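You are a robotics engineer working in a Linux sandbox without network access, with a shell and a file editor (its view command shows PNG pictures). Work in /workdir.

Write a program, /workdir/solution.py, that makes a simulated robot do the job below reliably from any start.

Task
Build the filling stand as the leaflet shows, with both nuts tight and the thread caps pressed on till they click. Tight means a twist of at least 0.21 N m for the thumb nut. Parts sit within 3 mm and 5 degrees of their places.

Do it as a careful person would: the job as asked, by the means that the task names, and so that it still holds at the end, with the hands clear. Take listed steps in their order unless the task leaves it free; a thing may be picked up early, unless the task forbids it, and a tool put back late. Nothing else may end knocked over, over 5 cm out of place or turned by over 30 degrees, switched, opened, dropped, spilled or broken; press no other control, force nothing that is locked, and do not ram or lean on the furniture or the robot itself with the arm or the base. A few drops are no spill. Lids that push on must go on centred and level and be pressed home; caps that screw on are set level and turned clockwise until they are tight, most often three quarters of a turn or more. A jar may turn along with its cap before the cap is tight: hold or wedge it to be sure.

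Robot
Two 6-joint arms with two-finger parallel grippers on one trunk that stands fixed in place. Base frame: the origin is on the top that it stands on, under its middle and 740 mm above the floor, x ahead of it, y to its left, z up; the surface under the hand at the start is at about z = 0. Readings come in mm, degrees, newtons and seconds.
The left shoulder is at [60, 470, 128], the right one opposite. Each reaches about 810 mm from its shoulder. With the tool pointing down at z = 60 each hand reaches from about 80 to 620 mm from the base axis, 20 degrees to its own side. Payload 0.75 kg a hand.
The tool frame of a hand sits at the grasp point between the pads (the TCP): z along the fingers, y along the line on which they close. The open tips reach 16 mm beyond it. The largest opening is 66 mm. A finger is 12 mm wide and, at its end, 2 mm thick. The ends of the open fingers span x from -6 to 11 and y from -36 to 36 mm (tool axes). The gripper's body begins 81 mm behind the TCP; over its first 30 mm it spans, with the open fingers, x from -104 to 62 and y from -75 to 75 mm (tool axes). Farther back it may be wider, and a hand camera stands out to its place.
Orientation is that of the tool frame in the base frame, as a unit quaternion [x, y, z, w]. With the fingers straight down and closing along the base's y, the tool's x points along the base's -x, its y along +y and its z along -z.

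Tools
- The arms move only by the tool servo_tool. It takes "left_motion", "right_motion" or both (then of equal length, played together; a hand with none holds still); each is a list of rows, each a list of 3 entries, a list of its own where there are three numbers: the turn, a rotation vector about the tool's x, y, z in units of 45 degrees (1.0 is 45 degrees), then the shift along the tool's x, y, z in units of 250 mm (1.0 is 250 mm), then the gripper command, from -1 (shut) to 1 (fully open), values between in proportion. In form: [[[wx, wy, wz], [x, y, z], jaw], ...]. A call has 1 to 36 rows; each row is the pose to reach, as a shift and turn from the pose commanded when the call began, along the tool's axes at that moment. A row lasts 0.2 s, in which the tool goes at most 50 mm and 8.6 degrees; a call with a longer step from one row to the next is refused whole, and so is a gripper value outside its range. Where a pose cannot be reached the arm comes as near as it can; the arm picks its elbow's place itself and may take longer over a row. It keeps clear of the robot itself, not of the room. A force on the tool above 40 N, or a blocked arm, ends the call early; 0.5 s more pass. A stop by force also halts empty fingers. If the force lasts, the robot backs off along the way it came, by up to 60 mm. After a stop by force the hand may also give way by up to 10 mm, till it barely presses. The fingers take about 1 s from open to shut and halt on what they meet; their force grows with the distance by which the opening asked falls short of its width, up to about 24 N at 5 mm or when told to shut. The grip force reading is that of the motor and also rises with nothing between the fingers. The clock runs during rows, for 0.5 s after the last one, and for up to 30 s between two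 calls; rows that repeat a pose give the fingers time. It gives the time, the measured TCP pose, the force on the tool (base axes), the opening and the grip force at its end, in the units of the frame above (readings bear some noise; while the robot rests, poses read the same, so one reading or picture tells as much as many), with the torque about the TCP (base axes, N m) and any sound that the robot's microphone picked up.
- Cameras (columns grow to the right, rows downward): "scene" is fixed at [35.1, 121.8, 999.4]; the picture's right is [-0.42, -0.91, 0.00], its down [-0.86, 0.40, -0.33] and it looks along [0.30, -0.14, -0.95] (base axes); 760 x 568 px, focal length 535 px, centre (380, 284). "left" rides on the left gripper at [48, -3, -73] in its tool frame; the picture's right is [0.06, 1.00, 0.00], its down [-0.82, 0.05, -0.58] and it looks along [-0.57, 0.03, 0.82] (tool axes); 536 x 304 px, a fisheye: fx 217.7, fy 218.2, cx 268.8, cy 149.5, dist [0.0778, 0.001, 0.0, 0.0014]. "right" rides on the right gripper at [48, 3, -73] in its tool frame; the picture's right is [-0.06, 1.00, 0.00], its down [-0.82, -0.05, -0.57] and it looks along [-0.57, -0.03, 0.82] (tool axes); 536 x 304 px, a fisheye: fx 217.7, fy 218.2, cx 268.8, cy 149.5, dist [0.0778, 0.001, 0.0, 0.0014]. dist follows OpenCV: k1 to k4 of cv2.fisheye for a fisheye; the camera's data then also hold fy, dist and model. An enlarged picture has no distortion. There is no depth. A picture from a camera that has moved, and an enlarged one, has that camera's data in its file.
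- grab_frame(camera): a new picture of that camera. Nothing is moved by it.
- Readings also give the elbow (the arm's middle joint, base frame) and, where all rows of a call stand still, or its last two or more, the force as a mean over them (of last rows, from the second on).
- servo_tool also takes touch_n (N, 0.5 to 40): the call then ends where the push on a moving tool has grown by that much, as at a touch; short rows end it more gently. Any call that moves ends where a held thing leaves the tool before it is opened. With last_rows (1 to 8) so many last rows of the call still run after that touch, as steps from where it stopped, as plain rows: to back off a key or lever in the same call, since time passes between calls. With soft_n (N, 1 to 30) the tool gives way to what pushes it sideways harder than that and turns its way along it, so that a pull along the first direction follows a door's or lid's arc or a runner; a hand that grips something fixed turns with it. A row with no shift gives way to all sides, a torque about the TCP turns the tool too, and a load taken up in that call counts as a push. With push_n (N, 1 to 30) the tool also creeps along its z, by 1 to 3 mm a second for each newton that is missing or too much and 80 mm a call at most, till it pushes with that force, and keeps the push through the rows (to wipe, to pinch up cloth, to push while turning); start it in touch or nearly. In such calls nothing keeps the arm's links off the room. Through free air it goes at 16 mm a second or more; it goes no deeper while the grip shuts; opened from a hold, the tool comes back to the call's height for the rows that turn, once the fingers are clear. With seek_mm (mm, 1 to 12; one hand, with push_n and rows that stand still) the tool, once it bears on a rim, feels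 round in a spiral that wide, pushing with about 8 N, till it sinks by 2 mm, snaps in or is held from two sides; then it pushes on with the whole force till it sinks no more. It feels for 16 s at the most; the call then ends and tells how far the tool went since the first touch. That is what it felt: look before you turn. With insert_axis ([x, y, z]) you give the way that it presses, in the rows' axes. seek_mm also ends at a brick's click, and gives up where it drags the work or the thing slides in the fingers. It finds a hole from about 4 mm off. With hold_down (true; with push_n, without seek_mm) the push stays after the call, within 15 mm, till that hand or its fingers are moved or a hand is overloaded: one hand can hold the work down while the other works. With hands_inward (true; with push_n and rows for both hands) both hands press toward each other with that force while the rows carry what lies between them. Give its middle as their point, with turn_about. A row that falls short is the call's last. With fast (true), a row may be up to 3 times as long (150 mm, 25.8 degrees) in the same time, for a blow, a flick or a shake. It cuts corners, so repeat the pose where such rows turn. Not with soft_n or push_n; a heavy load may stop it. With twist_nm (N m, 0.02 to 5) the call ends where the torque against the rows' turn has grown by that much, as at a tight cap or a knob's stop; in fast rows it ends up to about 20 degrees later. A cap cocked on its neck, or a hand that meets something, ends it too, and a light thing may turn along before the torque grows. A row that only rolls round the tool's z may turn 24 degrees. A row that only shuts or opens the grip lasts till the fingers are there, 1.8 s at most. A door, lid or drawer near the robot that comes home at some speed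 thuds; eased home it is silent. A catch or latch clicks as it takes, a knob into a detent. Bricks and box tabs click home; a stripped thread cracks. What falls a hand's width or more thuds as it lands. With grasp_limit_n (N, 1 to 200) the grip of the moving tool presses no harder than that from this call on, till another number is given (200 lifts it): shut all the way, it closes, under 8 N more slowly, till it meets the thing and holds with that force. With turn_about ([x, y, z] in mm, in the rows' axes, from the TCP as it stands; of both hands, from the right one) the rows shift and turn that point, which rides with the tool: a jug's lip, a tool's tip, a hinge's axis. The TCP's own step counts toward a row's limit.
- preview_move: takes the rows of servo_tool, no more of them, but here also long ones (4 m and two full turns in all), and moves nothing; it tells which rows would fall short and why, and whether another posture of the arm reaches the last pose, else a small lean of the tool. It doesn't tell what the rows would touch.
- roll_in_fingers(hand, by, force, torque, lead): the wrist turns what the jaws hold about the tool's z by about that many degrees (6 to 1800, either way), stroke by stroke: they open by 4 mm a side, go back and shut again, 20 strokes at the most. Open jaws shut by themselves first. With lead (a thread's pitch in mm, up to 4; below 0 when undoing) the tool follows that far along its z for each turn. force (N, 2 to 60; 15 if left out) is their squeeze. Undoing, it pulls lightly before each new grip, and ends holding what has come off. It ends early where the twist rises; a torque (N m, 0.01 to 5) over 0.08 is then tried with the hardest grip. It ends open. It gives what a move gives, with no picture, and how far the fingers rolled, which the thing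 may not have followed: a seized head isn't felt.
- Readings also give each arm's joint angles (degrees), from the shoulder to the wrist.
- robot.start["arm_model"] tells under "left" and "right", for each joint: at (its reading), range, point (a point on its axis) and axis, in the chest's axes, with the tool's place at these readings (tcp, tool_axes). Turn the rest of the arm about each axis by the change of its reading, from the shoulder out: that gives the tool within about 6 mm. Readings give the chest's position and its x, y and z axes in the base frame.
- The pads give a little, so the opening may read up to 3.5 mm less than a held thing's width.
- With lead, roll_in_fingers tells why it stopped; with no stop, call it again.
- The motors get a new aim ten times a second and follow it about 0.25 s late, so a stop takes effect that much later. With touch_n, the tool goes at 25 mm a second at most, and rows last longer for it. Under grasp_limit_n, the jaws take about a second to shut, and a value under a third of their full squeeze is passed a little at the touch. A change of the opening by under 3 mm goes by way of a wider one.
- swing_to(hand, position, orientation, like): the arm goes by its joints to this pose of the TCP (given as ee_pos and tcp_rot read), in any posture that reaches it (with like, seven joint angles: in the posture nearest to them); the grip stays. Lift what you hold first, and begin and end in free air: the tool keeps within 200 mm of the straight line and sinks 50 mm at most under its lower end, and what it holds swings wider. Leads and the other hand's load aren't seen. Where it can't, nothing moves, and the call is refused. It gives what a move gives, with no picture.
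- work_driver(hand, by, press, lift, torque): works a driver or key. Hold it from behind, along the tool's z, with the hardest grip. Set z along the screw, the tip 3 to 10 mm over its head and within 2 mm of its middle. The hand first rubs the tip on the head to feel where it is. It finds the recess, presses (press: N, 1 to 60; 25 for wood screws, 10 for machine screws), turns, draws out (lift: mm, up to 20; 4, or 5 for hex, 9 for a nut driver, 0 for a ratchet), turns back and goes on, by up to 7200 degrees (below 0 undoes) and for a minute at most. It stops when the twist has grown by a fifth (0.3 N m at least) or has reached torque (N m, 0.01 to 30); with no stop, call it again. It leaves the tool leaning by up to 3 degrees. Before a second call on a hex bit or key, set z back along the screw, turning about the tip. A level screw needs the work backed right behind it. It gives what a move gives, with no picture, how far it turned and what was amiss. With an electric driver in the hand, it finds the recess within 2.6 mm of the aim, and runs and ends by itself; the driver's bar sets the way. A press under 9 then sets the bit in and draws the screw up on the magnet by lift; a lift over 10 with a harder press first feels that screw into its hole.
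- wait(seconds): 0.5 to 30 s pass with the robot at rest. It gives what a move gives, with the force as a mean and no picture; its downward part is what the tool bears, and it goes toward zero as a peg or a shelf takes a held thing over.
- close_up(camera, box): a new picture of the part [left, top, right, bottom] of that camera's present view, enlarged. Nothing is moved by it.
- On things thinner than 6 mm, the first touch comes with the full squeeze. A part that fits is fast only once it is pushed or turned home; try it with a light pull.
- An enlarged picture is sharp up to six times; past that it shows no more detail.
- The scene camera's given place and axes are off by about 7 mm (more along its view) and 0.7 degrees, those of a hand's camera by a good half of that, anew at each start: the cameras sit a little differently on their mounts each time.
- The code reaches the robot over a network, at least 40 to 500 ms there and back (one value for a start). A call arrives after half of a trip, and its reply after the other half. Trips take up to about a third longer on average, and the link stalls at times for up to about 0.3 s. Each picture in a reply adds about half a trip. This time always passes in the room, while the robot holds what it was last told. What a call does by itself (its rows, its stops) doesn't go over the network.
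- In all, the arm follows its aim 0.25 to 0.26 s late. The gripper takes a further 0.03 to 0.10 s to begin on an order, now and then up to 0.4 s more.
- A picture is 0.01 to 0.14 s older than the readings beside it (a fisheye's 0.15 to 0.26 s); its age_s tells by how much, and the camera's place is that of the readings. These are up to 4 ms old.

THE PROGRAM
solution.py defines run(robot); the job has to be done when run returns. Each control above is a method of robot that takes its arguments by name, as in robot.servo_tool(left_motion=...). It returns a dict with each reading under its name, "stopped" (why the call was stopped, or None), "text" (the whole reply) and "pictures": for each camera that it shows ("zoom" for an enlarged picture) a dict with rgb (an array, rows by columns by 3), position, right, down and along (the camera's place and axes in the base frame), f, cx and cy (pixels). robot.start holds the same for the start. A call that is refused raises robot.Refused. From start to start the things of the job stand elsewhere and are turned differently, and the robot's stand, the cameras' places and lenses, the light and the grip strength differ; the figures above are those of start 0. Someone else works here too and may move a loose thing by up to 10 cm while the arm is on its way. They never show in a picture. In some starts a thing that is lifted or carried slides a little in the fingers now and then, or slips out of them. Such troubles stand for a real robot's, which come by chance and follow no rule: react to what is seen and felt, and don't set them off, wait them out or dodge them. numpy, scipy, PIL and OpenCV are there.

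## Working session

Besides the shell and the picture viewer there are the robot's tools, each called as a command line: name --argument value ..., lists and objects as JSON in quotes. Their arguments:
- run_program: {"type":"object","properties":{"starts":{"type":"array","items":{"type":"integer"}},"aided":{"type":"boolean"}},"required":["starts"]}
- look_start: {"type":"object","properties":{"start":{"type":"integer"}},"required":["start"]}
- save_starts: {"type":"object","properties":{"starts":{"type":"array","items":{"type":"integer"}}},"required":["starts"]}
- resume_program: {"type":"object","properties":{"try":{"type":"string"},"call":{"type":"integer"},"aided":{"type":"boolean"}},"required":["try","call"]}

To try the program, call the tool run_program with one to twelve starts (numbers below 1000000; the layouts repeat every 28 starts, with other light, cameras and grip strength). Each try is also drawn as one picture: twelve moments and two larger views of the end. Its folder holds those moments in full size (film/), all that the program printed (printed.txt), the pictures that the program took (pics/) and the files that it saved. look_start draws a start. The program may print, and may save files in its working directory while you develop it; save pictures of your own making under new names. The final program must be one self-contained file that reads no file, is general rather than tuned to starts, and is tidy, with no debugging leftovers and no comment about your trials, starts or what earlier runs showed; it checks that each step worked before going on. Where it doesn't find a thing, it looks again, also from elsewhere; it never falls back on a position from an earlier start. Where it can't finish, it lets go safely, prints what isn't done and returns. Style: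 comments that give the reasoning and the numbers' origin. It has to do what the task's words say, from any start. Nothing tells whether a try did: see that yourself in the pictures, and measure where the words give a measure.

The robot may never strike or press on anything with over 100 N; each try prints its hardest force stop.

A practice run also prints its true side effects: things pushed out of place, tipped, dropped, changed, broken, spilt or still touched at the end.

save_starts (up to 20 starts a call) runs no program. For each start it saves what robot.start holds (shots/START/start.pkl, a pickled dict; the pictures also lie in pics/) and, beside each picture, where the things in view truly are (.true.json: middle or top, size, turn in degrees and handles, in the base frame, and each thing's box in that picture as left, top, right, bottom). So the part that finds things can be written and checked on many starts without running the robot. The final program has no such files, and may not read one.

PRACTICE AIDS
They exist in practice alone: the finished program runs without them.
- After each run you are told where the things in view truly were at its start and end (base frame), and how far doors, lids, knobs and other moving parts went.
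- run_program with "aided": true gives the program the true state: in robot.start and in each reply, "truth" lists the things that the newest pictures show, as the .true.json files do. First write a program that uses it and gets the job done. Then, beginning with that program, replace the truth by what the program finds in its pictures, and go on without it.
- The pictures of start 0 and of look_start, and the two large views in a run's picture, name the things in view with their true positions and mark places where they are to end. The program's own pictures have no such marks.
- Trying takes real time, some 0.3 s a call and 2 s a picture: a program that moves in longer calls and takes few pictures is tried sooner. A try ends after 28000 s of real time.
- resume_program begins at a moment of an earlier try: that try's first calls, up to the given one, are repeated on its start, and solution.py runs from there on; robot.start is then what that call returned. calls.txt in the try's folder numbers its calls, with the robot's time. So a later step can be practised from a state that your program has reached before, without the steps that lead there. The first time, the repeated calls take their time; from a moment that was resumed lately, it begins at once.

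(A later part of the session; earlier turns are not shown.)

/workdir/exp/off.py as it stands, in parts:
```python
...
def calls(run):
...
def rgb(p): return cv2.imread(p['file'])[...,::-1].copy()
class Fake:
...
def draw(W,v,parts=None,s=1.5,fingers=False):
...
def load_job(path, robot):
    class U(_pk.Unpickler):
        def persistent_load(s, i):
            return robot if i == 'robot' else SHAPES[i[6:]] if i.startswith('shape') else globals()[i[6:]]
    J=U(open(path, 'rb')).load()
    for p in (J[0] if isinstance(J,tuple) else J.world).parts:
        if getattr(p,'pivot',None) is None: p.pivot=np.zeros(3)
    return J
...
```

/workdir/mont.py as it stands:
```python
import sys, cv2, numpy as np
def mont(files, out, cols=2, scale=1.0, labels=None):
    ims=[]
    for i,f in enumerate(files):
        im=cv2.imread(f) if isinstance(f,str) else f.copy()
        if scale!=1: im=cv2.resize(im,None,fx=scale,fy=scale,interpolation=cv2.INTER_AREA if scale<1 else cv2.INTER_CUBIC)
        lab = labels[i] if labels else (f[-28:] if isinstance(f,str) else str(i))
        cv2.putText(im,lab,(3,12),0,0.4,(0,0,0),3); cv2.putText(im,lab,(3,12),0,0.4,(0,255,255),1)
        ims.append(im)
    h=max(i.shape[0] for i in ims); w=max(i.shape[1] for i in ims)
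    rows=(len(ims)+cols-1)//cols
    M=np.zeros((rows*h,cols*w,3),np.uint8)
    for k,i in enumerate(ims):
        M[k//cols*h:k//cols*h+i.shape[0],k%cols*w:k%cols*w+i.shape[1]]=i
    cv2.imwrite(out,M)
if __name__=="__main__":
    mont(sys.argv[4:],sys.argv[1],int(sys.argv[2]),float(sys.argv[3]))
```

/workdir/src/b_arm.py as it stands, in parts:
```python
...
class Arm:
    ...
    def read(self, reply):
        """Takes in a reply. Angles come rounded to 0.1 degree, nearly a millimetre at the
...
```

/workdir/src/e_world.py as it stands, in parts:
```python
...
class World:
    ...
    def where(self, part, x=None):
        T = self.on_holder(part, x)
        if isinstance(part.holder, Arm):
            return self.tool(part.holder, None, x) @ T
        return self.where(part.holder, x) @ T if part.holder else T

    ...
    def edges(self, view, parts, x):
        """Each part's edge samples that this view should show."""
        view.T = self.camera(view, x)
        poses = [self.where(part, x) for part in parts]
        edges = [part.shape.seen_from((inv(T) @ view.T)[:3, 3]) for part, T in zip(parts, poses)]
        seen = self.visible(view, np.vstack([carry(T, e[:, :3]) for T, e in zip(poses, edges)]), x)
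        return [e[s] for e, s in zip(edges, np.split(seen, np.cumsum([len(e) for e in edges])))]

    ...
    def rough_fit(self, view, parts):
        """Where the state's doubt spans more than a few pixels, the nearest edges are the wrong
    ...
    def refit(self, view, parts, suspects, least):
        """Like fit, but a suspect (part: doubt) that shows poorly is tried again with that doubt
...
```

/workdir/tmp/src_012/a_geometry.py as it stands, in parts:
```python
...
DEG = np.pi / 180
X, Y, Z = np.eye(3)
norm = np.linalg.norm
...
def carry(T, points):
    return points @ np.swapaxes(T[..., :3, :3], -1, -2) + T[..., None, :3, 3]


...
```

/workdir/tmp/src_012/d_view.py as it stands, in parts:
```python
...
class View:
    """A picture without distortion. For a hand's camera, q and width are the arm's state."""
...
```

View /workdir/tmp/m.png

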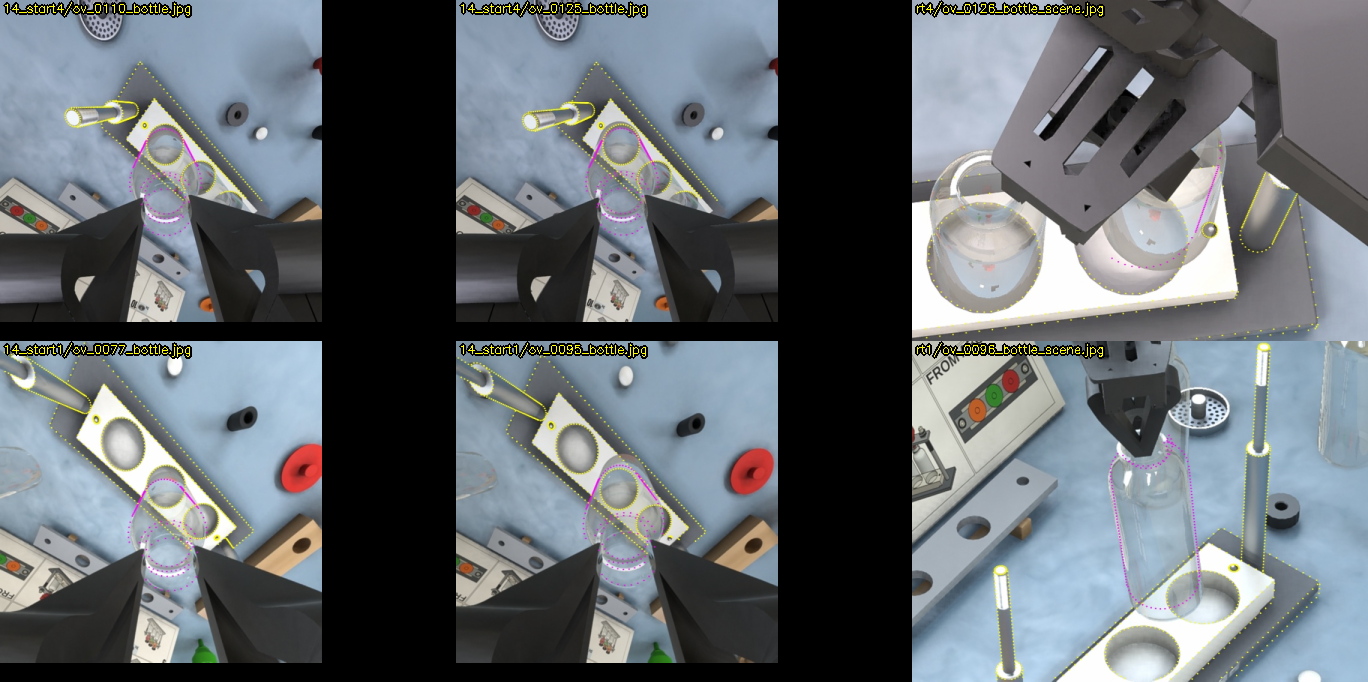

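```bash
cd /workdir; export OMP_NUM_THREADS=1; cat > tmp/t21.py <<'E'
exec(open('/workdir/exp/off.py').read())
run,fit,a,b=sys.argv[1],sys.argv[2],int(sys.argv[3]),int(sys.argv[4]); C=calls(run)
W,v,parts,sus,least=load_job(f'{run}/fits/{int(fit):04d}.pkl',Fake(C[0][2])); W.P=np.float64(W.P)
p=C[int(fit)][2]['pictures']['zoom']; u=View(dict(p,rgb=rgb(p))); v.lab,v.field=u.lab,u.field
W.refit(v,parts,sus,least); part=parts[0]; arm=part.holder; tray=[p for p in W.parts if p.kind=='tray'][0]
for i in range(a,b):
    n,k,r,t=C[i]
    if 'time' not in r or n=='close_up': continue
    arm.read(r); T=W.where(part); tr=[t for t in r['truth'] if part.kind in t['name']]; tr=min(tr,key=lambda t:norm(np.array(t['centre'])-T[:3,3]-77*Z)); tt=[t for t in r['truth'] if 'tray' in t['name']][0]
    off=np.array(tt['centre'])-W.where(tray)[:3,3]-11*Z
    print(i,len(k.get(arm.side+'_motion',[])),'q',(arm.q/DEG).round(2),'mid',(carry(T,77*Z[None])[0]+off).round(1),'true',tr['centre'],tr['tilt'],'est tilt',(T[:2,2]/DEG).round(1),'F',np.round(r[arm.side+'_contact_force']),r[arm.side+'_gripper_width'])
E
python3 tmp/t21.py runs/014_start4 110 109 140
```

```text
109 30 q [49.98  8.26 76.28 -3.61 91.91  3.61] mid [ 334.7 -174.6  162.7] true [334.0, -175.0, 164.0] 0 est tilt [0.6 0.1] F [5. 6. 4.] 24.4
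111 9 q [49.97  7.81 85.23 -3.92 82.83  3.7 ] mid [ 336.7 -174.4  119. ] true [335.0, -175.0, 121.0] 1 est tilt [ 0.  -0.1] F [2. 1. 0.] 24.4
112 2 q [49.97  7.79 85.28 -3.59 82.77  3.74] mid [ 335.5 -173.4  118.9] true [334.0, -174.0, 121.0] 1 est tilt [ 0.3 -0.4] F [3. 5. 3.] 24.4
113 2 q [49.96  8.14 85.31 -3.72 82.97  3.74] mid [ 335.2 -174.7  116.3] true [334.0, -175.0, 118.0] 0 est tilt [0.5 0.2] F [7. 9. 4.] 24.4
114 2 q [49.95  8.23 85.43 -3.66 82.74  3.71] mid [ 335.4 -174.2  115. ] true [334.0, -175.0, 117.0] 0 est tilt [0.6 0.1] F [-1. -0. -1.] 24.4
115 2 q [49.91  8.54 85.47 -3.59 82.95  3.73] mid [ 334.5 -175.2  112.7] true [333.0, -175.0, 114.0] 0 est tilt [1.  0.5] F [ 0.  0. -2.] 24.4
116 2 q [49.96  8.79 85.47 -3.8  82.89  3.72] mid [ 335.1 -175.4  111. ] true [334.0, -176.0, 113.0] 1 est tilt [1.  0.8] F [5. 6. 4.] 24.4
117 2 q [49.94  8.88 85.6  -3.7  82.69  3.72] mid [ 335.  -175.   109.6] true [334.0, -175.0, 111.0] 1 est tilt [1.  0.7] F [3. 4. 2.] 24.4
118 2 q [49.96  9.07 85.63 -3.81 82.7   3.73] mid [ 335.1 -175.4  108.2] true [334.0, -175.0, 110.0] 1 est tilt [1.1 1. ] F [2. 2. 1.] 24.4
119 7 q [50.07  7.08 88.6  -3.83 78.88  3.79] mid [ 336.8 -172.4  106.5] true [334.0, -175.0, 109.0] 1 est tilt [-0.8 -1.2] F [-3. -4.  2.] 24.4
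120 2 q [50.08  7.12 88.53 -3.88 79.    3.8 ] mid [ 336.8 -172.7  106.6] true [334.0, -175.0, 109.0] 1 est tilt [-0.7 -1.1] F [1. 1. 0.] 24.4
121 2 q [50.17  7.14 88.52 -3.98 78.99  3.83] mid [ 336.7 -172.5  106.5] true [334.0, -175.0, 109.0] 1 est tilt [-0.8 -1. ] F [-3. -4. -1.] 24.4
122 2 q [50.18  7.41 88.15 -3.9  79.36  3.72] mid [ 336.5 -172.1  106.6] true [334.0, -175.0, 108.0] 1 est tilt [-0.6 -0.9] F [-3. -3. -2.] 24.4
123 2 q [50.07  7.42 88.16 -3.79 79.15  3.61] mid [ 337.3 -171.6  106.5] true [334.0, -175.0, 108.0] 1 est tilt [-0.6 -1.1] F [5. 7. 9.] 24.4
124 11 q [50.11  7.59 76.98 -3.77 91.47  3.62] mid [ 333.7 -175.5  163.7] true [331.0, -178.0, 166.0] 2 est tilt [ 0.3 -0.1] F [-2. -3. -4.] 24.4
127 9 q [49.91  7.78 85.52 -3.69 82.71  3.63] mid [ 335.5 -174.6  117.7] true [332.0, -178.0, 120.0] 2 est tilt [ 0.3 -0.2] F [-3. -5. -4.] 24.4
128 2 q [49.91  7.82 85.48 -3.5  82.47  3.62] mid [ 335.7 -173.   117.6] true [333.0, -176.0, 120.0] 2 est tilt [ 0.3 -0.5] F [-1. -2. -4.] 24.4
129 2 q [49.89  8.24 85.45 -3.5  82.69  3.62] mid [ 335.1 -173.8  114.8] true [332.0, -177.0, 117.0] 3 est tilt [ 0.7 -0. ] F [-5. -5. -7.] 24.4
130 2 q [49.9   8.62 85.41 -3.59 82.69  3.63] mid [ 335.5 -174.   112.4] true [333.0, -177.0, 114.0] 3 est tilt [0.8 0.3] F [3. 2. 0.] 24.4
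131 2 q [49.91  9.12 85.37 -3.58 82.56  3.63] mid [ 335.9 -173.4  109.1] true [333.0, -177.0, 111.0] 3 est tilt [1.1 0.5] F [ 0. -1. -1.] 24.4
132 2 q [49.91  9.18 85.44 -3.52 82.51  3.59] mid [ 335.6 -173.2  108.4] true [333.0, -176.0, 111.0] 3 est tilt [1.2 0.6] F [-5. -5. -5.] 24.4
133 2 q [50.04  9.31 85.36 -3.68 82.57  3.63] mid [ 335.6 -173.1  107.8] true [333.0, -176.0, 110.0] 3 est tilt [1.1 0.8] F [2. 1. 1.] 24.4
134 7 q [50.16  7.21 88.57 -3.69 78.66  3.74] mid [ 336.6 -170.6  105.8] true [332.0, -175.0, 108.0] 2 est tilt [-0.7 -1.4] F [-1.  0.  7.] 24.4
135 2 q [50.27  7.21 88.55 -3.81 78.66  3.8 ] mid [ 336.6 -170.4  105.9] true [332.0, -175.0, 108.0] 2 est tilt [-0.8 -1.3] F [5. 5. 4.] 24.4
136 2 q [50.27  7.2  88.57 -3.8  78.67  3.81] mid [ 336.4 -170.5  105.9] true [332.0, -175.0, 108.0] 2 est tilt [-0.8 -1.3] F [4. 6. 7.] 24.4
137 2 q [50.26  7.22 88.57 -3.72 78.66  3.73] mid [ 336.2 -170.3  105.7] true [332.0, -175.0, 108.0] 2 est tilt [-0.7 -1.3] F [1. 2. 7.] 24.4
138 2 q [50.26  7.19 88.59 -3.68 78.7   3.62] mid [ 335.9 -170.3  105.8] true [332.0, -175.0, 108.0] 2 est tilt [-0.7 -1.3] F [1. 2. 6.] 24.4
139 11 q [49.9   8.17 76.5  -3.71 91.31  3.6 ] mid [ 336.7 -173.8  162.2] true [333.0, -178.0, 164.0] 4 est tilt [ 0.3 -0.2] F [7. 9. 7.] 24.4
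```

```bash
cd /workdir; export OMP_NUM_THREADS=1; python3 tmp/t21.py runs/014_start0 101 100 118; awk '$1>=157 && $1<260' runs/014_start0/trace.txt | cut -c1-150 | head -40; python3 tmp/t21.py runs/014_start1 77 76 97
```

```text
100 15 q [50.82  3.71 82.63  1.04 92.09  0.42] mid [ 300.7 -177.9  161.4] true [301.0, -178.0, 163.0] 0 est tilt [0.4 0.1] F [-4. -4. -7.] 24.5
102 9 q [50.67  3.3  91.35  1.   83.47  0.22] mid [ 300.9 -179.3  118.4] true [301.0, -180.0, 120.0] 0 est tilt [ 0.2 -0.1] F [-2. -1. -4.] 24.5
103 2 q [50.63  3.3  91.34  1.01 83.1   0.23] mid [ 302.2 -178.   118.5] true [302.0, -179.0, 120.0] 1 est tilt [-0.  -0.4] F [ 1.  1. -3.] 24.5
104 2 q [50.63  3.28 91.34  1.   83.11  0.23] mid [ 302.3 -178.1  118.6] true [302.0, -179.0, 120.0] 1 est tilt [-0.  -0.4] F [ 0. -0. -4.] 24.5
105 2 q [50.66  3.27 91.34  0.97 83.12  0.21] mid [ 302.2 -178.1  118.7] true [302.0, -179.0, 120.0] 1 est tilt [-0.1 -0.4] F [-0. -1. -3.] 24.5
106 2 q [50.66  3.25 91.32  1.   83.33  0.21] mid [ 301.5 -178.7  118.9] true [302.0, -180.0, 120.0] 0 est tilt [ 0.1 -0.3] F [2. 3. 0.] 24.5
107 2 q [50.66  3.26 91.31  1.   83.32  0.21] mid [ 301.6 -178.6  118.9] true [302.0, -179.0, 120.0] 0 est tilt [ 0.1 -0.3] F [4. 6. 3.] 24.5
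108 2 q [50.67  3.53 91.32  0.89 83.28  0.22] mid [ 302.  -178.8  117.1] true [302.0, -180.0, 119.0] 0 est tilt [ 0.1 -0.1] F [3. 2. 1.] 24.5
109 2 q [50.71  3.9  91.37  0.99 83.27  0.3 ] mid [ 301.2 -178.6  114.4] true [301.0, -179.0, 116.0] 0 est tilt [0.5 0.2] F [2. 4. 1.] 24.5
110 2 q [50.72  4.19 91.35  1.11 83.25  0.33] mid [ 300.8 -178.1  112.6] true [301.0, -179.0, 114.0] 1 est tilt [0.7 0.3] F [ 1.  3. -0.] 24.5
111 2 q [50.63  4.58 91.36  1.03 83.27  0.24] mid [ 301.4 -178.9  110. ] true [302.0, -180.0, 112.0] 1 est tilt [0.9 0.7] F [4. 6. 2.] 24.5
112 2 q [50.62  4.9  91.43  0.94 83.3   0.24] mid [ 301.4 -179.7  107.6] true [302.0, -180.0, 109.0] 1 est tilt [1.1 1.1] F [4. 3. 0.] 24.5
113 7 q [50.65  3.79 94.87  0.89 79.37  0.3 ] mid [ 301.8 -179.3   96.9] true [302.0, -180.0, 99.0] 0 est tilt [ 0.1 -0.1] F [ 3.  2. -1.] 24.5
114 2 q [50.63  4.07 94.88  0.9  79.68  0.29] mid [ 300.7 -180.7   95. ] true [301.0, -181.0, 97.0] 0 est tilt [0.5 0.3] F [-3. -4. -5.] 24.5
115 1 q [50.64  4.08 94.87  0.88 79.56  0.3 ] mid [ 301.1 -180.2   95. ] true [301.0, -181.0, 95.0] 0 est tilt [0.4 0.3] F [5. 5. 4.] 40.5
116 9 q [50.61  3.4  84.54  0.92 90.62  0.3 ] mid [ 301.  -180.5  153.4] true [301.0, -181.0, 95.0] 0 est tilt [0.4 0.3] F [-3. -2. -5.] 40.5
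 157    fit bottle seated hand b64 b81 t75 moved [ 0.6  0.1 -0.2 -0.  -0.4  0. ]
 157 PLACED bottle seated True sure True fast False [0. 0. 0. 0. 0. 0.]
 157 PICK bottle [ 305. -182.   22.] right cost 0.0 lean 0 to [ 306. -181.   18.]
 159    fit bottle seated hand b74 b85 t89 moved [ 0.9  0.8 -4.4 -0.7  0.9  0.3]
 161    settle [-1.1  0.8  1.3] -> [-0.5  0.3  1.3] 1
 162    grip 24.5
 165    fit bottle held hand b65 b88 t96 moved [-0.9 -0.6 -1.2 -0.3  0.7 -0. ]
 167    settle [-1.3 -0.5  5.4] -> [0.5 1.  5.8] 1
 171    sink 9.8 -> -1.2 rel [ 1.5  1.1 12.8] 4
 175    sink 3.5 -> -1.2 rel [ 1.9  1.8 -0.9] 3
 178    fit bottle seated hand b63 b80 t86 moved [ 2.  -1.8 -4.2 -0.7 -1.1  0. ]
 178 PLACED bottle seated False sure True fast False [ 2.  -1.8 -4.2 -0.7 -1.1  0. ]
 178 PICK bottle [ 304. -183.   14.] right cost 0.0 lean 0 to [ 306. -181.   18.]
 180    fit bottle seated hand b67 b84 t87 moved [ 0.  -0.6  0.  -0.1 -0.  -0. ]
 181    settle [-0.   0.7  1.4] -> [-0.   0.7  1.4] 0
 182    grip 24.3
 185    fit bottle held hand b67 b85 t95 moved [ 1.2  0.9  0.7  0.2 -0.7 -0. ]
 196    settle [-1.  -0.6  5.2] -> [0.1 1.1 5.9] 10
 200    sink 9.9 -> -1.2 rel [ 2.4  1.2 12.8] 4
 211    sink 9.7 -> 8.6 rel [-4.8  1.   8.9] 10
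 214    fit bottle seated hand b23 b73 t94 moved [0. 0. 0. 0. 0. 0.]
 215    fit bottle seated scene b14 b76 t69 moved [0. 0. 0. 0. 0. 0.]
 216    fit bottle seated hand b21 b84 t96 moved [0. 0. 0. 0. 0. 0.]
 217    fit bottle seated scene b20 b73 t64 moved [0. 0. 0. 0. 0. 0.]
 217 PLACED bottle seated False sure False fast False [0.  0.  8.9 0.  0.  0. ]
 254    fit base loose scene b63 t75 moved [-0.5  0.   0.   0.   0.  -0.1]
 254    fit base loose scene b64 t75 moved [-0. -0.  0.  0. -0. -0.]
 254 SURVEY 21 missing ['bottle'] cpu 28 [ 53. 136.  32.] []
76 11 q [47.21  8.31 76.43  2.12 94.71  5.91] mid [ 331.8 -171.5  162.3] true [328.0, -173.0, 164.0] 1 est tilt [-2.5 -1.5] F [-5. -5. -7.] 24.2
78 8 q [46.83 10.24 82.3   3.08 90.01  5.4 ] mid [ 327.1 -173.5  118.3] true [323.0, -176.0, 120.0] 3 est tilt [0.3 0.1] F [-3. -5. -6.] 24.2
79 2 q [46.82 10.25 82.3   3.41 89.59  5.39] mid [ 327.3 -170.9  118.2] true [324.0, -173.0, 120.0] 3 est tilt [ 0.2 -0.4] F [-4. -3. -3.] 24.2
80 2 q [46.83 10.24 82.3   3.21 89.62  5.39] mid [ 327.9 -171.6  118.2] true [324.0, -174.0, 120.0] 3 est tilt [ 0.1 -0.3] F [4. 2. 2.] 24.2
81 2 q [46.88 10.68 82.3   3.19 89.7   5.48] mid [ 327.4 -171.8  115.2] true [324.0, -174.0, 117.0] 3 est tilt [0.4 0.1] F [4. 4. 2.] 24.2
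82 2 q [46.99 11.09 82.28  3.2  89.47  5.53] mid [ 327.6 -170.5  112.4] true [324.0, -173.0, 114.0] 3 est tilt [0.5 0.3] F [9. 8. 6.] 24.2
83 2 q [46.98 11.41 82.27  3.33 89.77  5.63] mid [ 326.1 -171.2  110.3] true [323.0, -173.0, 112.0] 4 est tilt [1.1 0.6] F [-7. -7. -6.] 24.2
84 2 q [46.98 11.6  82.09  3.28 89.79  5.6 ] mid [ 326.9 -170.7  109.9] true [323.0, -173.0, 112.0] 4 est tilt [1.  0.7] F [-6. -4. -4.] 24.2
85 2 q [46.96 11.67 82.01  3.28 89.86  5.6 ] mid [ 327.  -171.8  109.8] true [323.0, -173.0, 112.0] 4 est tilt [1.1 0.7] F [-5. -6. -3.] 24.2
86 2 q [46.96 11.67 82.02  3.2  89.8   5.63] mid [ 327.5 -171.9  109.7] true [323.0, -173.0, 112.0] 5 est tilt [1.  0.7] F [7. 6. 8.] 24.2
87 2 q [46.89 11.7  82.06  3.2  89.72  5.62] mid [ 328.  -172.1  109.3] true [323.0, -173.0, 112.0] 5 est tilt [1.  0.7] F [-3. -2.  0.] 24.2
88 2 q [46.85 11.82 82.02  3.17 89.7   5.61] mid [ 328.4 -172.2  108.6] true [323.0, -174.0, 112.0] 5 est tilt [1.  0.8] F [-3. -3.  0.] 23.9
89 7 q [46.85  9.6  85.2   3.17 86.18  5.31] mid [ 329.2 -170.4  107.5] true [322.0, -175.0, 112.0] 5 est tilt [-0.7 -1.1] F [-0. -3.  5.] 24.1
90 2 q [46.8   9.59 85.19  3.21 86.17  5.3 ] mid [ 329.4 -170.4  107.5] true [322.0, -175.0, 112.0] 6 est tilt [-0.7 -1.2] F [2. 3. 3.] 24.1
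91 2 q [46.8   9.62 85.14  3.21 86.19  5.3 ] mid [ 329.5 -170.3  107.6] true [322.0, -175.0, 112.0] 6 est tilt [-0.7 -1.2] F [-0. -0.  2.] 24.1
92 2 q [46.8   9.63 85.15  3.21 86.18  5.3 ] mid [ 329.5 -170.3  107.5] true [322.0, -175.0, 112.0] 6 est tilt [-0.7 -1.1] F [-7. -8. -4.] 24.1
93 2 q [46.74  9.71 85.07  3.22 86.26  5.32] mid [ 329.8 -171.5  107.3] true [323.0, -175.0, 112.0] 6 est tilt [-0.7 -1.1] F [-5. -7. -1.] 24.1
94 11 q [46.91 10.64 72.89  3.29 98.86  5.89] mid [ 327.  -172.6  164.6] true [320.0, -176.0, 169.0] 7 est tilt [ 0.3 -0.1] F [1. 1. 0.] 24.1
```

```bash
cd /workdir; export OMP_NUM_THREADS=1; python3 tmp/t21.py runs/014_start0 185 195 218 | cut -c1-130; python3 tmp/t21.py runs/014_start4 140 144 183 | cut -c1-130 | awk 'NR%2==0'
```

```text
195 2 q [51.61  4.07 90.43  0.28 83.63  0.5 ] mid [ 300.3 -176.9  118.6] true [300.0, -177.0, 122.0] 1 est tilt [-0.5 -0.2] F [2. 
196 2 q [51.64  4.09 90.39  0.14 83.79  0.51] mid [ 300.4 -177.8  118.7] true [300.0, -177.0, 122.0] 1 est tilt [-0.6  0. ] F [-1.
197 2 q [51.78  4.46 90.4   0.09 83.82  0.7 ] mid [ 299.7 -177.5  116.3] true [299.0, -177.0, 120.0] 1 est tilt [-0.4  0.4] F [-2.
198 2 q [51.81  4.92 90.42  0.02 83.49  0.71] mid [ 300.6 -176.5  113.1] true [300.0, -176.0, 117.0] 1 est tilt [-0.3  0.6] F [7. 
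199 2 q [51.8   5.15 90.45  0.1  83.8   0.7 ] mid [ 299.3 -177.6  111.5] true [299.0, -177.0, 115.0] 1 est tilt [0.1 0.9] F [-7. -
200 2 q [51.79  5.8  90.41  0.1  83.87  0.7 ] mid [ 299.2 -177.9  107.5] true [299.0, -178.0, 111.0] 1 est tilt [0.5 1.5] F [ 1.  
201 7 q [51.03  3.69 93.57  0.91 80.07  0.42] mid [ 301.1 -177.1  104.8] true [299.0, -178.0, 109.0] 1 est tilt [-0.6 -1.2] F [ 0.
202 2 q [51.19  3.71 93.52  0.72 80.11  0.62] mid [ 301.1 -177.   104.9] true [299.0, -178.0, 109.0] 1 est tilt [-0.7 -1. ] F [ 1.
203 2 q [51.18  3.73 93.51  0.7  80.28  0.72] mid [ 300.7 -177.7  104.8] true [299.0, -178.0, 109.0] 1 est tilt [-0.6 -0.9] F [-5.
204 2 q [51.2   3.88 93.4   0.6  80.3   0.61] mid [ 301.3 -177.5  104.4] true [299.0, -178.0, 109.0] 1 est tilt [-0.6 -0.8] F [3. 
205 2 q [51.19  3.89 93.36  0.63 80.32  0.51] mid [ 301.3 -177.4  104.5] true [299.0, -178.0, 109.0] 1 est tilt [-0.6 -0.8] F [-1.
206 2 q [51.17  3.91 93.35  0.69 80.31  0.5 ] mid [ 301.2 -177.2  104.4] true [299.0, -178.0, 109.0] 1 est tilt [-0.6 -0.9] F [0. 
207 2 q [51.06  4.   93.32  0.71 80.31  0.51] mid [ 301.8 -177.5  104. ] true [299.0, -178.0, 109.0] 1 est tilt [-0.5 -0.8] F [-3.
208 2 q [51.07  4.01 93.29  0.71 80.29  0.51] mid [ 301.9 -177.3  104.1] true [299.0, -178.0, 109.0] 1 est tilt [-0.6 -0.9] F [5. 
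209 2 q [51.1   4.01 93.31  0.71 80.19  0.62] mid [ 302.  -176.9  104. ] true [299.0, -178.0, 109.0] 1 est tilt [-0.6 -0.9] F [0. 
210 2 q [51.13  4.04 93.31  0.71 80.08  0.53] mid [ 302.2 -176.3  103.8] true [299.0, -177.0, 108.0] 1 est tilt [-0.7 -1. ] F [3. 
211 2 q [51.14  4.13 93.21  0.7  80.08  0.49] mid [ 302.5 -175.9  103.7] true [299.0, -177.0, 108.0] 1 est tilt [-0.7 -1. ] F [-1.
212 1 q [51.12  4.12 93.49  0.73 79.98  0.51] mid [ 301.8 -176.8  102.3] true [298.0, -112.0, 95.0] 0 est tilt [-0.5 -0.9] F [1. 0
213 9 q [51.25  3.52 82.28  0.73 91.46  0.63] mid [ 301.6 -175.9  164.9] true [298.0, -112.0, 95.0] 0 est tilt [-0.7 -1.1] F [6. 6
145 2 q [49.79  8.71 84.37 -3.49 83.49  3.43] mid [ 335.7 -173.3  118. ] true [333.0, -177.0, 119.0] 4 est tilt [0.5 0.1] F [3. 3.
147 2 q [49.8   9.61 84.43 -3.59 83.42  3.42] mid [ 335.9 -173.7  111.4] true [333.0, -178.0, 113.0] 5 est tilt [1.  0.8] F [-2. -
149 2 q [49.9   9.86 84.4  -3.63 83.55  3.51] mid [ 335.1 -173.8  109.9] true [332.0, -178.0, 112.0] 5 est tilt [1.2 1.1] F [-1. -
151 2 q [49.93  9.94 84.3  -3.57 83.39  3.8 ] mid [ 335.6 -172.4  109.8] true [333.0, -177.0, 112.0] 6 est tilt [1.2 0.9] F [1. 2.
153 2 q [49.99  9.99 84.31 -3.6  83.2   3.72] mid [ 335.9 -171.6  109.3] true [333.0, -177.0, 111.0] 6 est tilt [1.1 0.9] F [6. 9.
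155 2 q [49.99 10.01 84.29 -3.59 83.28  3.61] mid [ 335.7 -171.8  109.3] true [333.0, -177.0, 111.0] 6 est tilt [1.1 0.9] F [ 8. 1
157 8 q [50.21  7.25 88.09 -3.78 79.08  3.82] mid [ 336.  -170.6  108.8] true [331.0, -178.0, 111.0] 5 est tilt [-1.1 -1.4] F [ 3.
159 2 q [50.21  7.31 87.99 -3.8  79.    3.71] mid [ 336.6 -169.9  108.9] true [332.0, -178.0, 111.0] 5 est tilt [-1.2 -1.5] F [-0.
161 2 q [50.34  7.46 87.91 -3.77 78.86  3.72] mid [ 336.5 -168.4  108.3] true [332.0, -177.0, 111.0] 6 est tilt [-1.2 -1.5] F [2. 
163 2 q [50.37  7.45 87.92 -3.8  78.77  3.63] mid [ 336.7 -168.1  108.3] true [332.0, -177.0, 111.0] 6 est tilt [-1.3 -1.6] F [3. 
165 2 q [50.39  7.52 87.91 -3.83 79.09  3.59] mid [ 335.8 -169.2  107.9] true [331.0, -177.0, 111.0] 6 est tilt [-1.1 -1.3] F [-5.
167 2 q [50.42  7.68 87.68 -3.76 79.21  3.59] mid [ 335.7 -168.5  107.9] true [331.0, -177.0, 111.0] 6 est tilt [-1.  -1.3] F [ 7.
169 2 q [50.49  7.74 87.72 -3.84 78.98  3.9 ] mid [ 336.2 -167.7  107.3] true [332.0, -177.0, 111.0] 6 est tilt [-1.1 -1.3] F [2. 
171 2 q [50.3   7.69 87.75 -3.8  79.12  3.63] mid [ 335.6 -170.   107.5] true [332.0, -177.0, 111.0] 6 est tilt [-1.  -1.3] F [1. 
173 2 q [50.3   7.8  87.78 -3.78 78.98  3.49] mid [ 335.8 -169.6  106.6] true [332.0, -177.0, 111.0] 6 est tilt [-1.  -1.3] F [3. 
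175 2 q [50.42  7.92 87.68 -3.89 78.96  3.6 ] mid [ 335.9 -169.   106.3] true [332.0, -177.0, 111.0] 6 est tilt [-1.1 -1.2] F [ 9.
177 2 q [50.38  8.11 87.72 -3.87 79.09  3.52] mid [ 335.5 -169.8  104.7] true [333.0, -176.0, 111.0] 6 est tilt [-0.8 -0.9] F [6. 
179 2 q [50.4   8.08 87.77 -3.91 79.19  3.53] mid [ 335.  -170.4  104.7] true [333.0, -177.0, 111.0] 6 est tilt [-0.8 -0.8] F [-4.
181 2 q [50.44  8.11 87.79 -3.87 79.17  3.61] mid [ 334.6 -170.1  104.3] true [333.0, -177.0, 111.0] 6 est tilt [-0.7 -0.8] F [5. 
```

```bash
cd /workdir; grep -E "PICK rail|TROUBLE|!!|SURVEY|PLACED rail" runs/014_start7/trace.txt | cut -c1-220 | head -14; cat > tmp/t22.py <<'E'
exec(open('/workdir/exp/off.py').read())
run,name,a,b=sys.argv[1],sys.argv[2],int(sys.argv[3]),int(sys.argv[4]); C=calls(run)
for i in range(a,b):
    n,k,r,t=C[i]
    if isinstance(r,dict) and 'time' in r:
        side='left' if 'left_motion' in k or k.get('hand')=='left' else 'right'
        print(i,len(k.get(side+'_motion',[])),r['time'],r[side+'_ee_pos'],r[side+'_gripper_width'],[(t['centre'],t['tilt']) for t in r['truth'] if name in t['name']],r.get('heard') or '')
E
awk '/PICK cap/{f=1} f' runs/014_start2/trace.txt | cut -c1-150 | grep -v "settle\|grip" | head -90
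```

```text
  41 SURVEY 22 missing [] cpu 36 [ 53. 136.  32.] []
 207 SURVEY 22 missing [] cpu 34 [ 53. 136.  32.] [('bottle', [435.0, -303.0, 26.0, -60.0, 71.0, 63.0])]
 317 PICK rail [ 505. -110.   14.] right cost 14.4 lean 10 to [ 309. -136.  184.]
 323    !! stopped in row 8 (right hand): the held thing left the tool; the commanded pose is now the measured one None w 0.2
 324 TROUBLE the rail has slipped out of the fingers
 360 SURVEY 22 missing [] cpu 12 [ 53. 136.  32.] [('rail', [505.0, -112.0, 14.0, 0.0, 0.0, -89.0])]
 360 PICK rail [ 505. -112.   14.] right cost 14.2 lean 10 to [ 309. -136.  184.]
 366    !! stopped in row 8 (right hand): the held thing left the tool; the commanded pose is now the measured one None w 0.0
 367 TROUBLE the rail has slipped out of the fingers
 403 SURVEY 22 missing [] cpu 10 [ 53. 136.  32.] [('rail', [505.0, -112.0, 14.0, 0.0, 0.0, -90.0])]
 403 PICK rail [ 505. -112.   14.] right cost 14.2 lean 10 to [ 309. -136.  184.]
 449 PLACED rail seated True sure True fast False [0. 0. 0. 0. 0. 0.]
 574    !! stopped in row 17 (right hand): the held thing left the tool; the commanded pose is now the measured one None w 0.0
 586    !! stopped in row 1 (right hand): the held thing left the tool; the commanded pose is now the measured one None w 0.0
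 748 PICK cap [265. 188.   0.] left cost 3.2 lean 10 to [368.  49. 212.]
 752    fit cap loose hand c93 moved [ 0.5 -0.1 -0.1 -0.   0.   0. ]
 757    fit cap held hand c87 b88 t80 r91 s100 n92 moved [-0.7 -0.7  0.3 -0.1  0.3  0. ] [ 1.   4.8  0.   0.   0.  -1.8]
 768    sink 6.5 -> -2.0 rel [-0.9 -0.6  4. ] 2
 774    !! None snap w 14.4
 774    sink 6.0 -> 1.7 rel [-0.3 -0.7 -0.3] 6
 777    fit cap seated hand c98 b83 t87 r92 n92 n22 moved [ 0.4 -0.  -0.1 -0.   0.2  0. ]
 777 PLACED cap seated True sure True fast True [0. 0. 0. 0. 0. 0.]
 777 PICK cap [ 194. -129.    0.] right cost 2.6 lean 10 to [ 461. -190.  211.]
 780    fit cap loose hand c97 moved [-0.   0.4 -0.  -0.1 -0.1 -0. ]
 785    fit cap held hand c79 b77 t85 r68 n31 moved [-0.9  0.5 -0.1  0.1  0.2 -0. ]
 790    sink 8.7 -> -0.8 rel [1.1 0.7 5.2] 1
 794    !! None snap w 14.6
 794    sink 7.2 -> 1.5 rel [ 0.3  0.2 -0.5] 4
 797    fit cap seated hand c96 b62 t90 r71 n26 moved [-0.4 -0.1 -0.2 -0.1 -0.3  0. ]
 797 PLACED cap seated True sure True fast True [0. 0. 0. 0. 0. 0.]
 797 PICK funnel [489. 155.  -2.] left cost 2.2 lean 30 to [397.  -4. 162.]
 800    fit funnel loose hand f81 moved [-0.1 -0.   0.3  0.   0.1  0. ]
 805    fit funnel held hand f79 b98 t81 r82 c64 n26 moved [-1.1 -0.2 -0.4  0.3  0.7 -0. ]
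 812    sink 8.2 -> -1.7 rel [ 0.3 -0.5  4.3] 3
 815    sink 4.0 -> -2.2 rel [-0.2 -1.4 -1.9] 3
 818    fit funnel seated hand f74 b82 t95 r92 c95 c73 n54 n13 moved [ 0.4  0.4 -0.9  0.2 -0.5  0. ]
 818 PLACED funnel seated True sure True fast False [ 0.4  0.4 -0.9  0.2 -0.5  0. ]
 818 PICK funnel [221. -71.  -0.] right cost 1.0 lean 20 to [420. -68. 161.]
 821    fit funnel loose hand f81 moved [-0.6  0.2  0.   0.1  0.1 -0. ]
 827    fit funnel held hand f80 b92 t59 r74 f80 moved [ 0.3  0.   1.  -0.4 -0.2  0. ]
 836    sink 6.9 -> -0.0 rel [ 0.8 -0.6  6. ] 1
 837    sink 5.7 -> -0.4 rel [ 1.   0.1 -0.1] 1
 840    fit funnel seated hand f79 b91 t55 r72 f87 moved [-0.2 -0.1 -0.4  0.3  0.3  0. ]
 840 PLACED funnel seated True sure True fast False [-0.2 -0.1 -0.4  0.3  0.3  0. ]
 840 PICK funnel [213.  16.  -1.] right cost 0.3 lean 10 to [ 442. -132.  161.]
 842    fit funnel loose hand f77 moved [-0.3 -0.   0.1  0.1  0.  -0. ]
 848    fit funnel held hand f77 b92 t84 r60 f74 c99 n45 moved [ 0.1  0.8  0.5  0.4 -0.7  0. ]
 851    sink 6.3 -> -3.3 rel [1.  0.1 2.7] 1
 852    sink 2.4 -> -1.3 rel [ 2.3  0.5 -1. ] 1
 855    fit funnel seated hand f84 b87 t95 r56 f97 f94 c97 n42 moved [-0.3  0.4 -0.5  0.2  0.4  0. ]
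 855 PLACED funnel seated True sure True fast False [-0.3  0.4 -0.5  0.2  0.4  0. ]
 855 PICK strainer [ 415. -459.    2.] right cost 2.5 lean 30 to [398.  -4. 219.]
 857    fit strainer loose hand s91 moved [ 1.5 -0.6 -1.3  0.1  0.  -0. ]
 863    fit strainer held hand s92 b52 t86 r83 f72 f71 s97 c89 n74 moved [ 1.1  0.4 -0.5 -0.1  0.2 -0. ]
 870    sink 7.0 -> -4.5 rel [-2.3 -1.1 11.5] 2
 875    sink 5.4 -> -0.1 rel [-3.2  0.2  0.2] 4
 878    fit strainer seated hand s70 b50 t71 r73 f74 f76 s100 c93 n79 moved [-0.   0.3  0.5 -0.   0.1  0. ]
 878 PLACED strainer seated True sure True fast False [0. 0. 0. 0. 0. 0.]
 878 PICK strainer [ 266. -328.    2.] right cost 1.2 lean 20 to [420. -68. 219.]
 880    fit strainer loose hand s91 moved [ 0.7  0.  -0.6  0.1  0.1  0. ]
 887    fit strainer held hand s49 b66 t82 r91 f72 f70 f67 s88 s90 c83 n79 moved [-0.8  0.5 -0.4  0.4  1.3  0. ]
 891    sink 10.8 -> -4.6 rel [ 0.4 -0.4 11.4] 3
 899    sink 4.1 -> -0.0 rel [-0.7 -1.4  0.3] 7
 902    fit strainer seated hand s81 b82 t76 r81 f84 f72 f74 s78 s88 c91 n66 moved [ 0.9  0.7  0.1 -0.   0.2  0. ]
 902 PLACED strainer seated True sure True fast False [0. 0. 0. 0. 0. 0.]
 902 PICK strainer [ 329. -419.    3.] right cost 0.4 lean 10 to [ 442. -132.  218.]
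 904    fit strainer loose hand s93 moved [ 1.3 -0.6 -1.1  0.  -0.  -0. ]
 910    fit strainer held hand s98 b84 t73 r75 f83 f67 f59 s84 c97 n28 moved [-0.3  0.6 -0.7  0.6 -0.8 -0. ]
 915    sink 10.2 -> -1.7 rel [ 1.4  0.2 14.3] 4
 919    sink 1.5 -> -1.3 rel [ 0.9 -0.3 -1. ] 3
 922    fit strainer seated hand s76 b92 t78 r67 f84 f77 f88 s82 c94 n31 moved [ 0.3 -0.2  0.4  0.1  0.1  0. ]
 922 PLACED strainer seated True sure True fast False [0. 0. 0. 0. 0. 0.]
 922 PICK lid [376. 208.  -1.] left cost 4.4 lean 0 to [220. -20.   0.]
 925    fit lid loose hand l94 moved [-0.5  0.   0.3 -0.   0.   0. ]
 931    fit lid held hand l96 moved [-0.6 -0.8  0.1 -0.5  1.1 -0. ]
 941    sink 1.8 -> -0.0 rel [ 0.4 -0.5  0.5] 2
 945    sink 0.2 -> 0.1 rel [ 1.3 -0.6  0.4] 4
 948    fit lid loose hand l98 moved [ 0.1  0.7  0.  -0.  -0.   0. ]
 948 PLACED lid seated False sure True fast False [ 0.1  0.7  0.  -0.  -0.   0. ]
 948 PICK lid [575. 151.  -1.] left cost 6.5 lean 50 to [420. -68. 232.]
 950    fit lid loose hand l86 moved [-0.1 -1.1  0.2  0.   0.2 -0. ]
 956    fit lid held hand l93 f69 f50 s81 moved [ 0.1 -0.7 -0.5 -0.6  0.1  0. ]
 964    sink 6.4 -> -2.0 rel [0.1 0.  0.5] 2
 965    sink 0.2 -> -0.1 rel [-1.   0.1  0.2] 1
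 968    fit lid seated hand l81 f88 f67 f78 s72 c33 moved [ 0.   1.2 -0.1  0.2  0.1  0. ]
 968 PLACED lid seated True sure True fast False [0. 0. 0. 0. 0. 0.]
 968 PICK lid [105. 103.  -0.] right cost 2.6 lean 30 to [398.  -4. 232.]
 971    fit lid loose hand l91 moved [-0.3  0.3  0.1 -0.   0.   0. ]
 977    fit lid held hand l87 b67 t91 r81 f91 f74 l83 s97 c89 n68 moved [-1.5  0.5  0.4  0.4  0.2  0. ]
 983    sink 9.6 -> -1.3 rel [-0.8  0.3  1.2] 3
 984    sink 0.9 -> -0.4 rel [-0.7  0.3 -0.1] 1
 987    fit lid seated hand l77 b47 t74 r73 f90 f81 l79 s88 c95 n81 moved [-0.8  0.3 -0.6 -0.6 -0.6  0. ]
 987 PLACED lid seated True sure True fast False [0. 0. 0. 0. 0. 0.]
 987 PICK lid [220. -19.   0.] right cost 1.4 lean 20 to [ 442. -132.  232.]
 989    fit lid loose hand l84 moved [-0.2  0.4 -0.1 -0.  -0.   0. ]
 994    fit lid held hand l71 b71 t81 r84 f85 f74 f55 l69 l63 s99 c91 n31 moved [-1.   0.1 -0.1  0.3  0.  -0. ]
1002    sink 10.2 -> -0.3 rel [-1.5  0.8  2.2] 4
1003    sink 1.9 -> -0.9 rel [-0.3  0.9 -0.6] 1
1006    fit lid seated hand l79 b73 t85 r76 f88 f97 f62 l68 l77 c88 n33 moved [-1.  -0.5 -0.8 -0.4 -0.4  0. ]
1006 PLACED lid seated True sure True fast False [0. 0. 0. 0. 0. 0.]
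```

```bash
cd /workdir; export OMP_NUM_THREADS=1; cat >> exp/off.py <<'E'
def load_fit(run,C,i):
    W,v,parts,sus,least=load_job(f'{run}/fits/{i:04d}.pkl',Fake(C[0][2])); W.P=np.float64(W.P)
    p=C[i][2]['pictures'].get('zoom') or C[i][2]['pictures']['scene']; u=View(dict(p,rgb=rgb(p))); v.lab,v.field,v.file=u.lab,u.field,p['file']
    return W,v,parts,sus,least
def fits(run): return [int(os.path.basename(f)[:4]) for f in sorted(glob.glob(run+'/fits/*.pkl'))]
E
rm -f tmp/m.png; python3 mont.py tmp/m.png 3 0.8 runs/014_start2/ov_0294_nut.jpg runs/014_start2/ov_0302_nut.jpg runs/014_start2/ov_0310_nut.jpg runs/014_start2/ov_0326_nut.jpg runs/014_start2/ov_0337_nut.jpg runs/014_start2/ov_0358_nut.jpg
```

```text
(no output)
```

View /workdir/tmp/m.png

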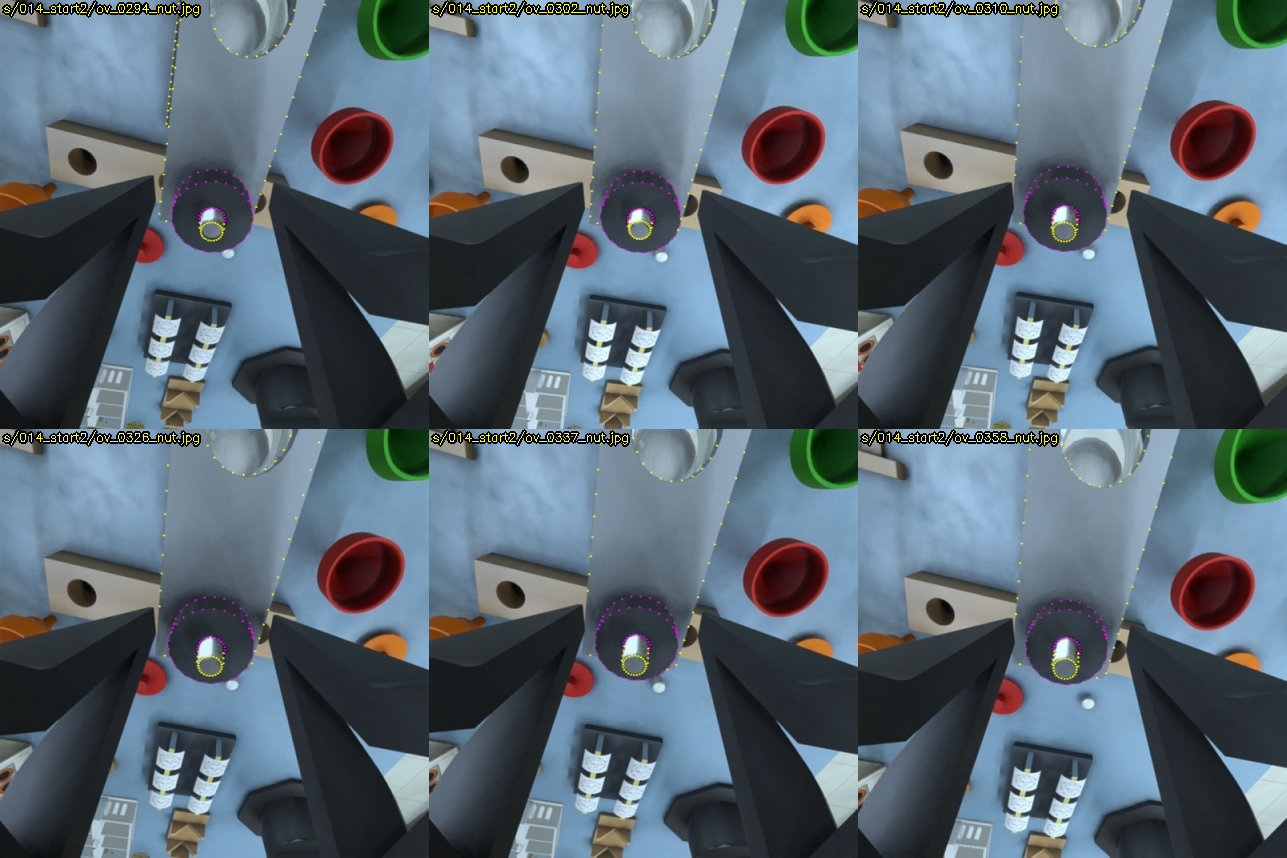

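```bash
cd /workdir; export OMP_NUM_THREADS=1; cat > tmp/t23.py <<'E'
exec(open('/workdir/exp/off.py').read())
run='runs/014_start2'; C=calls(run); ims=[]
for i in (294,302,326,757):
    W,v,parts,sus,least=load_fit(run,C,i); x,P=W.x.copy(),W.P.copy()
    base=W.parts[0]; print(i,'base sd',(np.sqrt(np.diag(P))[base.slots]/[1,1,1,DEG,DEG,DEG]).round(2),[p.kind for p in parts],[len(e) for e in W.edges(v,parts,x)])
    ims.append(draw(W,v,parts,1.0))
    for rep in range(3):
        W.x,W.P=x.copy(),P.copy(); xr=W.rough_fit(v,parts); sh=W.fit(v,parts); 
        print('  ',sh,(xr-x)[base.slots]/[1,1,1,DEG,DEG,DEG],(W.x-x)[base.slots]/[1,1,1,DEG,DEG,DEG])
    ims.append(draw(W,v,parts,1.0))
cv2.imwrite('tmp/m.png',np.vstack([np.hstack(ims[0:6:2]),np.hstack(ims[1:6:2])]))
E
rm -f tmp/m.png; python3 tmp/t23.py
```

```text
294 base sd [0.48 0.47 0.14 0.05 0.04 0.11] ['nut', 'base', 'tray', 'rail', 'spacer', 'spacer'] [60, 44, 0, 37, 0, 0]
   [0.86 0.71  nan 0.92  nan  nan] [0. 0. 0. 0. 0. 0.] [-0.  0. -0.  0.  0.  0.]
   [0.87 0.66  nan 0.68  nan  nan] [0. 0. 0. 0. 0. 0.] [ 0.01  0.06 -0.02  0.01  0.01  0.02]
   [0.87 0.66  nan 0.68  nan  nan] [0. 0. 0. 0. 0. 0.] [ 0.01  0.06 -0.02  0.01  0.01  0.02]
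302 base sd [0.48 0.47 0.14 0.05 0.04 0.11] ['nut', 'base', 'tray', 'rail', 'spacer', 'spacer'] [61, 44, 0, 39, 0, 0]
   [0.94 0.42  nan 0.28  nan  nan] [0. 0. 0. 0. 0. 0.] [ 0. -0.  0. -0.  0. -0.]
   [0.72 0.46  nan 0.3   nan  nan] [0. 0. 0. 0. 0. 0.] [-0. -0. -0.  0.  0. -0.]
   [0.72 0.46  nan 0.3   nan  nan] [0. 0. 0. 0. 0. 0.] [-0. -0. -0.  0.  0. -0.]
326 base sd [0.49 0.51 0.14 0.05 0.04 0.14] ['nut', 'base', 'tray', 'rail', 'spacer', 'spacer'] [60, 30, 0, 33, 0, 0]
   [0.82 0.83  nan 0.7   nan  nan] [0. 0. 0. 0. 0. 0.] [-0.   -0.07 -0.   -0.    0.   -0.03]
   [0.84 0.84  nan 0.73  nan  nan] [0. 0. 0. 0. 0. 0.] [-0.   -0.08 -0.   -0.    0.   -0.04]
   [0.84 0.84  nan 0.73  nan  nan] [0. 0. 0. 0. 0. 0.] [-0.   -0.08 -0.   -0.    0.   -0.04]
757 base sd [0.38 0.36 0.13 0.04 0.03 0.1 ] ['cap', 'base', 'tray', 'rail', 'spacer', 'spacer', 'nut', 'nut'] [24, 176, 52, 71, 8, 0, 55, 0]
   [0.88 0.32 0.29 0.31 0.    nan 0.14  nan] [ 0.21 -0.01 -0.02  0.   -0.    0.12] [ 0.06  0.05 -0.    0.    0.    0.  ]
   [0.84 0.29 0.3  0.32 0.    nan 0.14  nan] [ 0.11  0.03  0.01 -0.    0.    0.07] [ 0.08  0.09  0.    0.    0.   -0.01]
   [0.88 0.29 0.3  0.32 0.    nan 0.14  nan] [-0.02  0.09  0.03 -0.    0.01 -0.05] [ 0.06  0.06  0.01 -0.    0.   -0.  ]
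```

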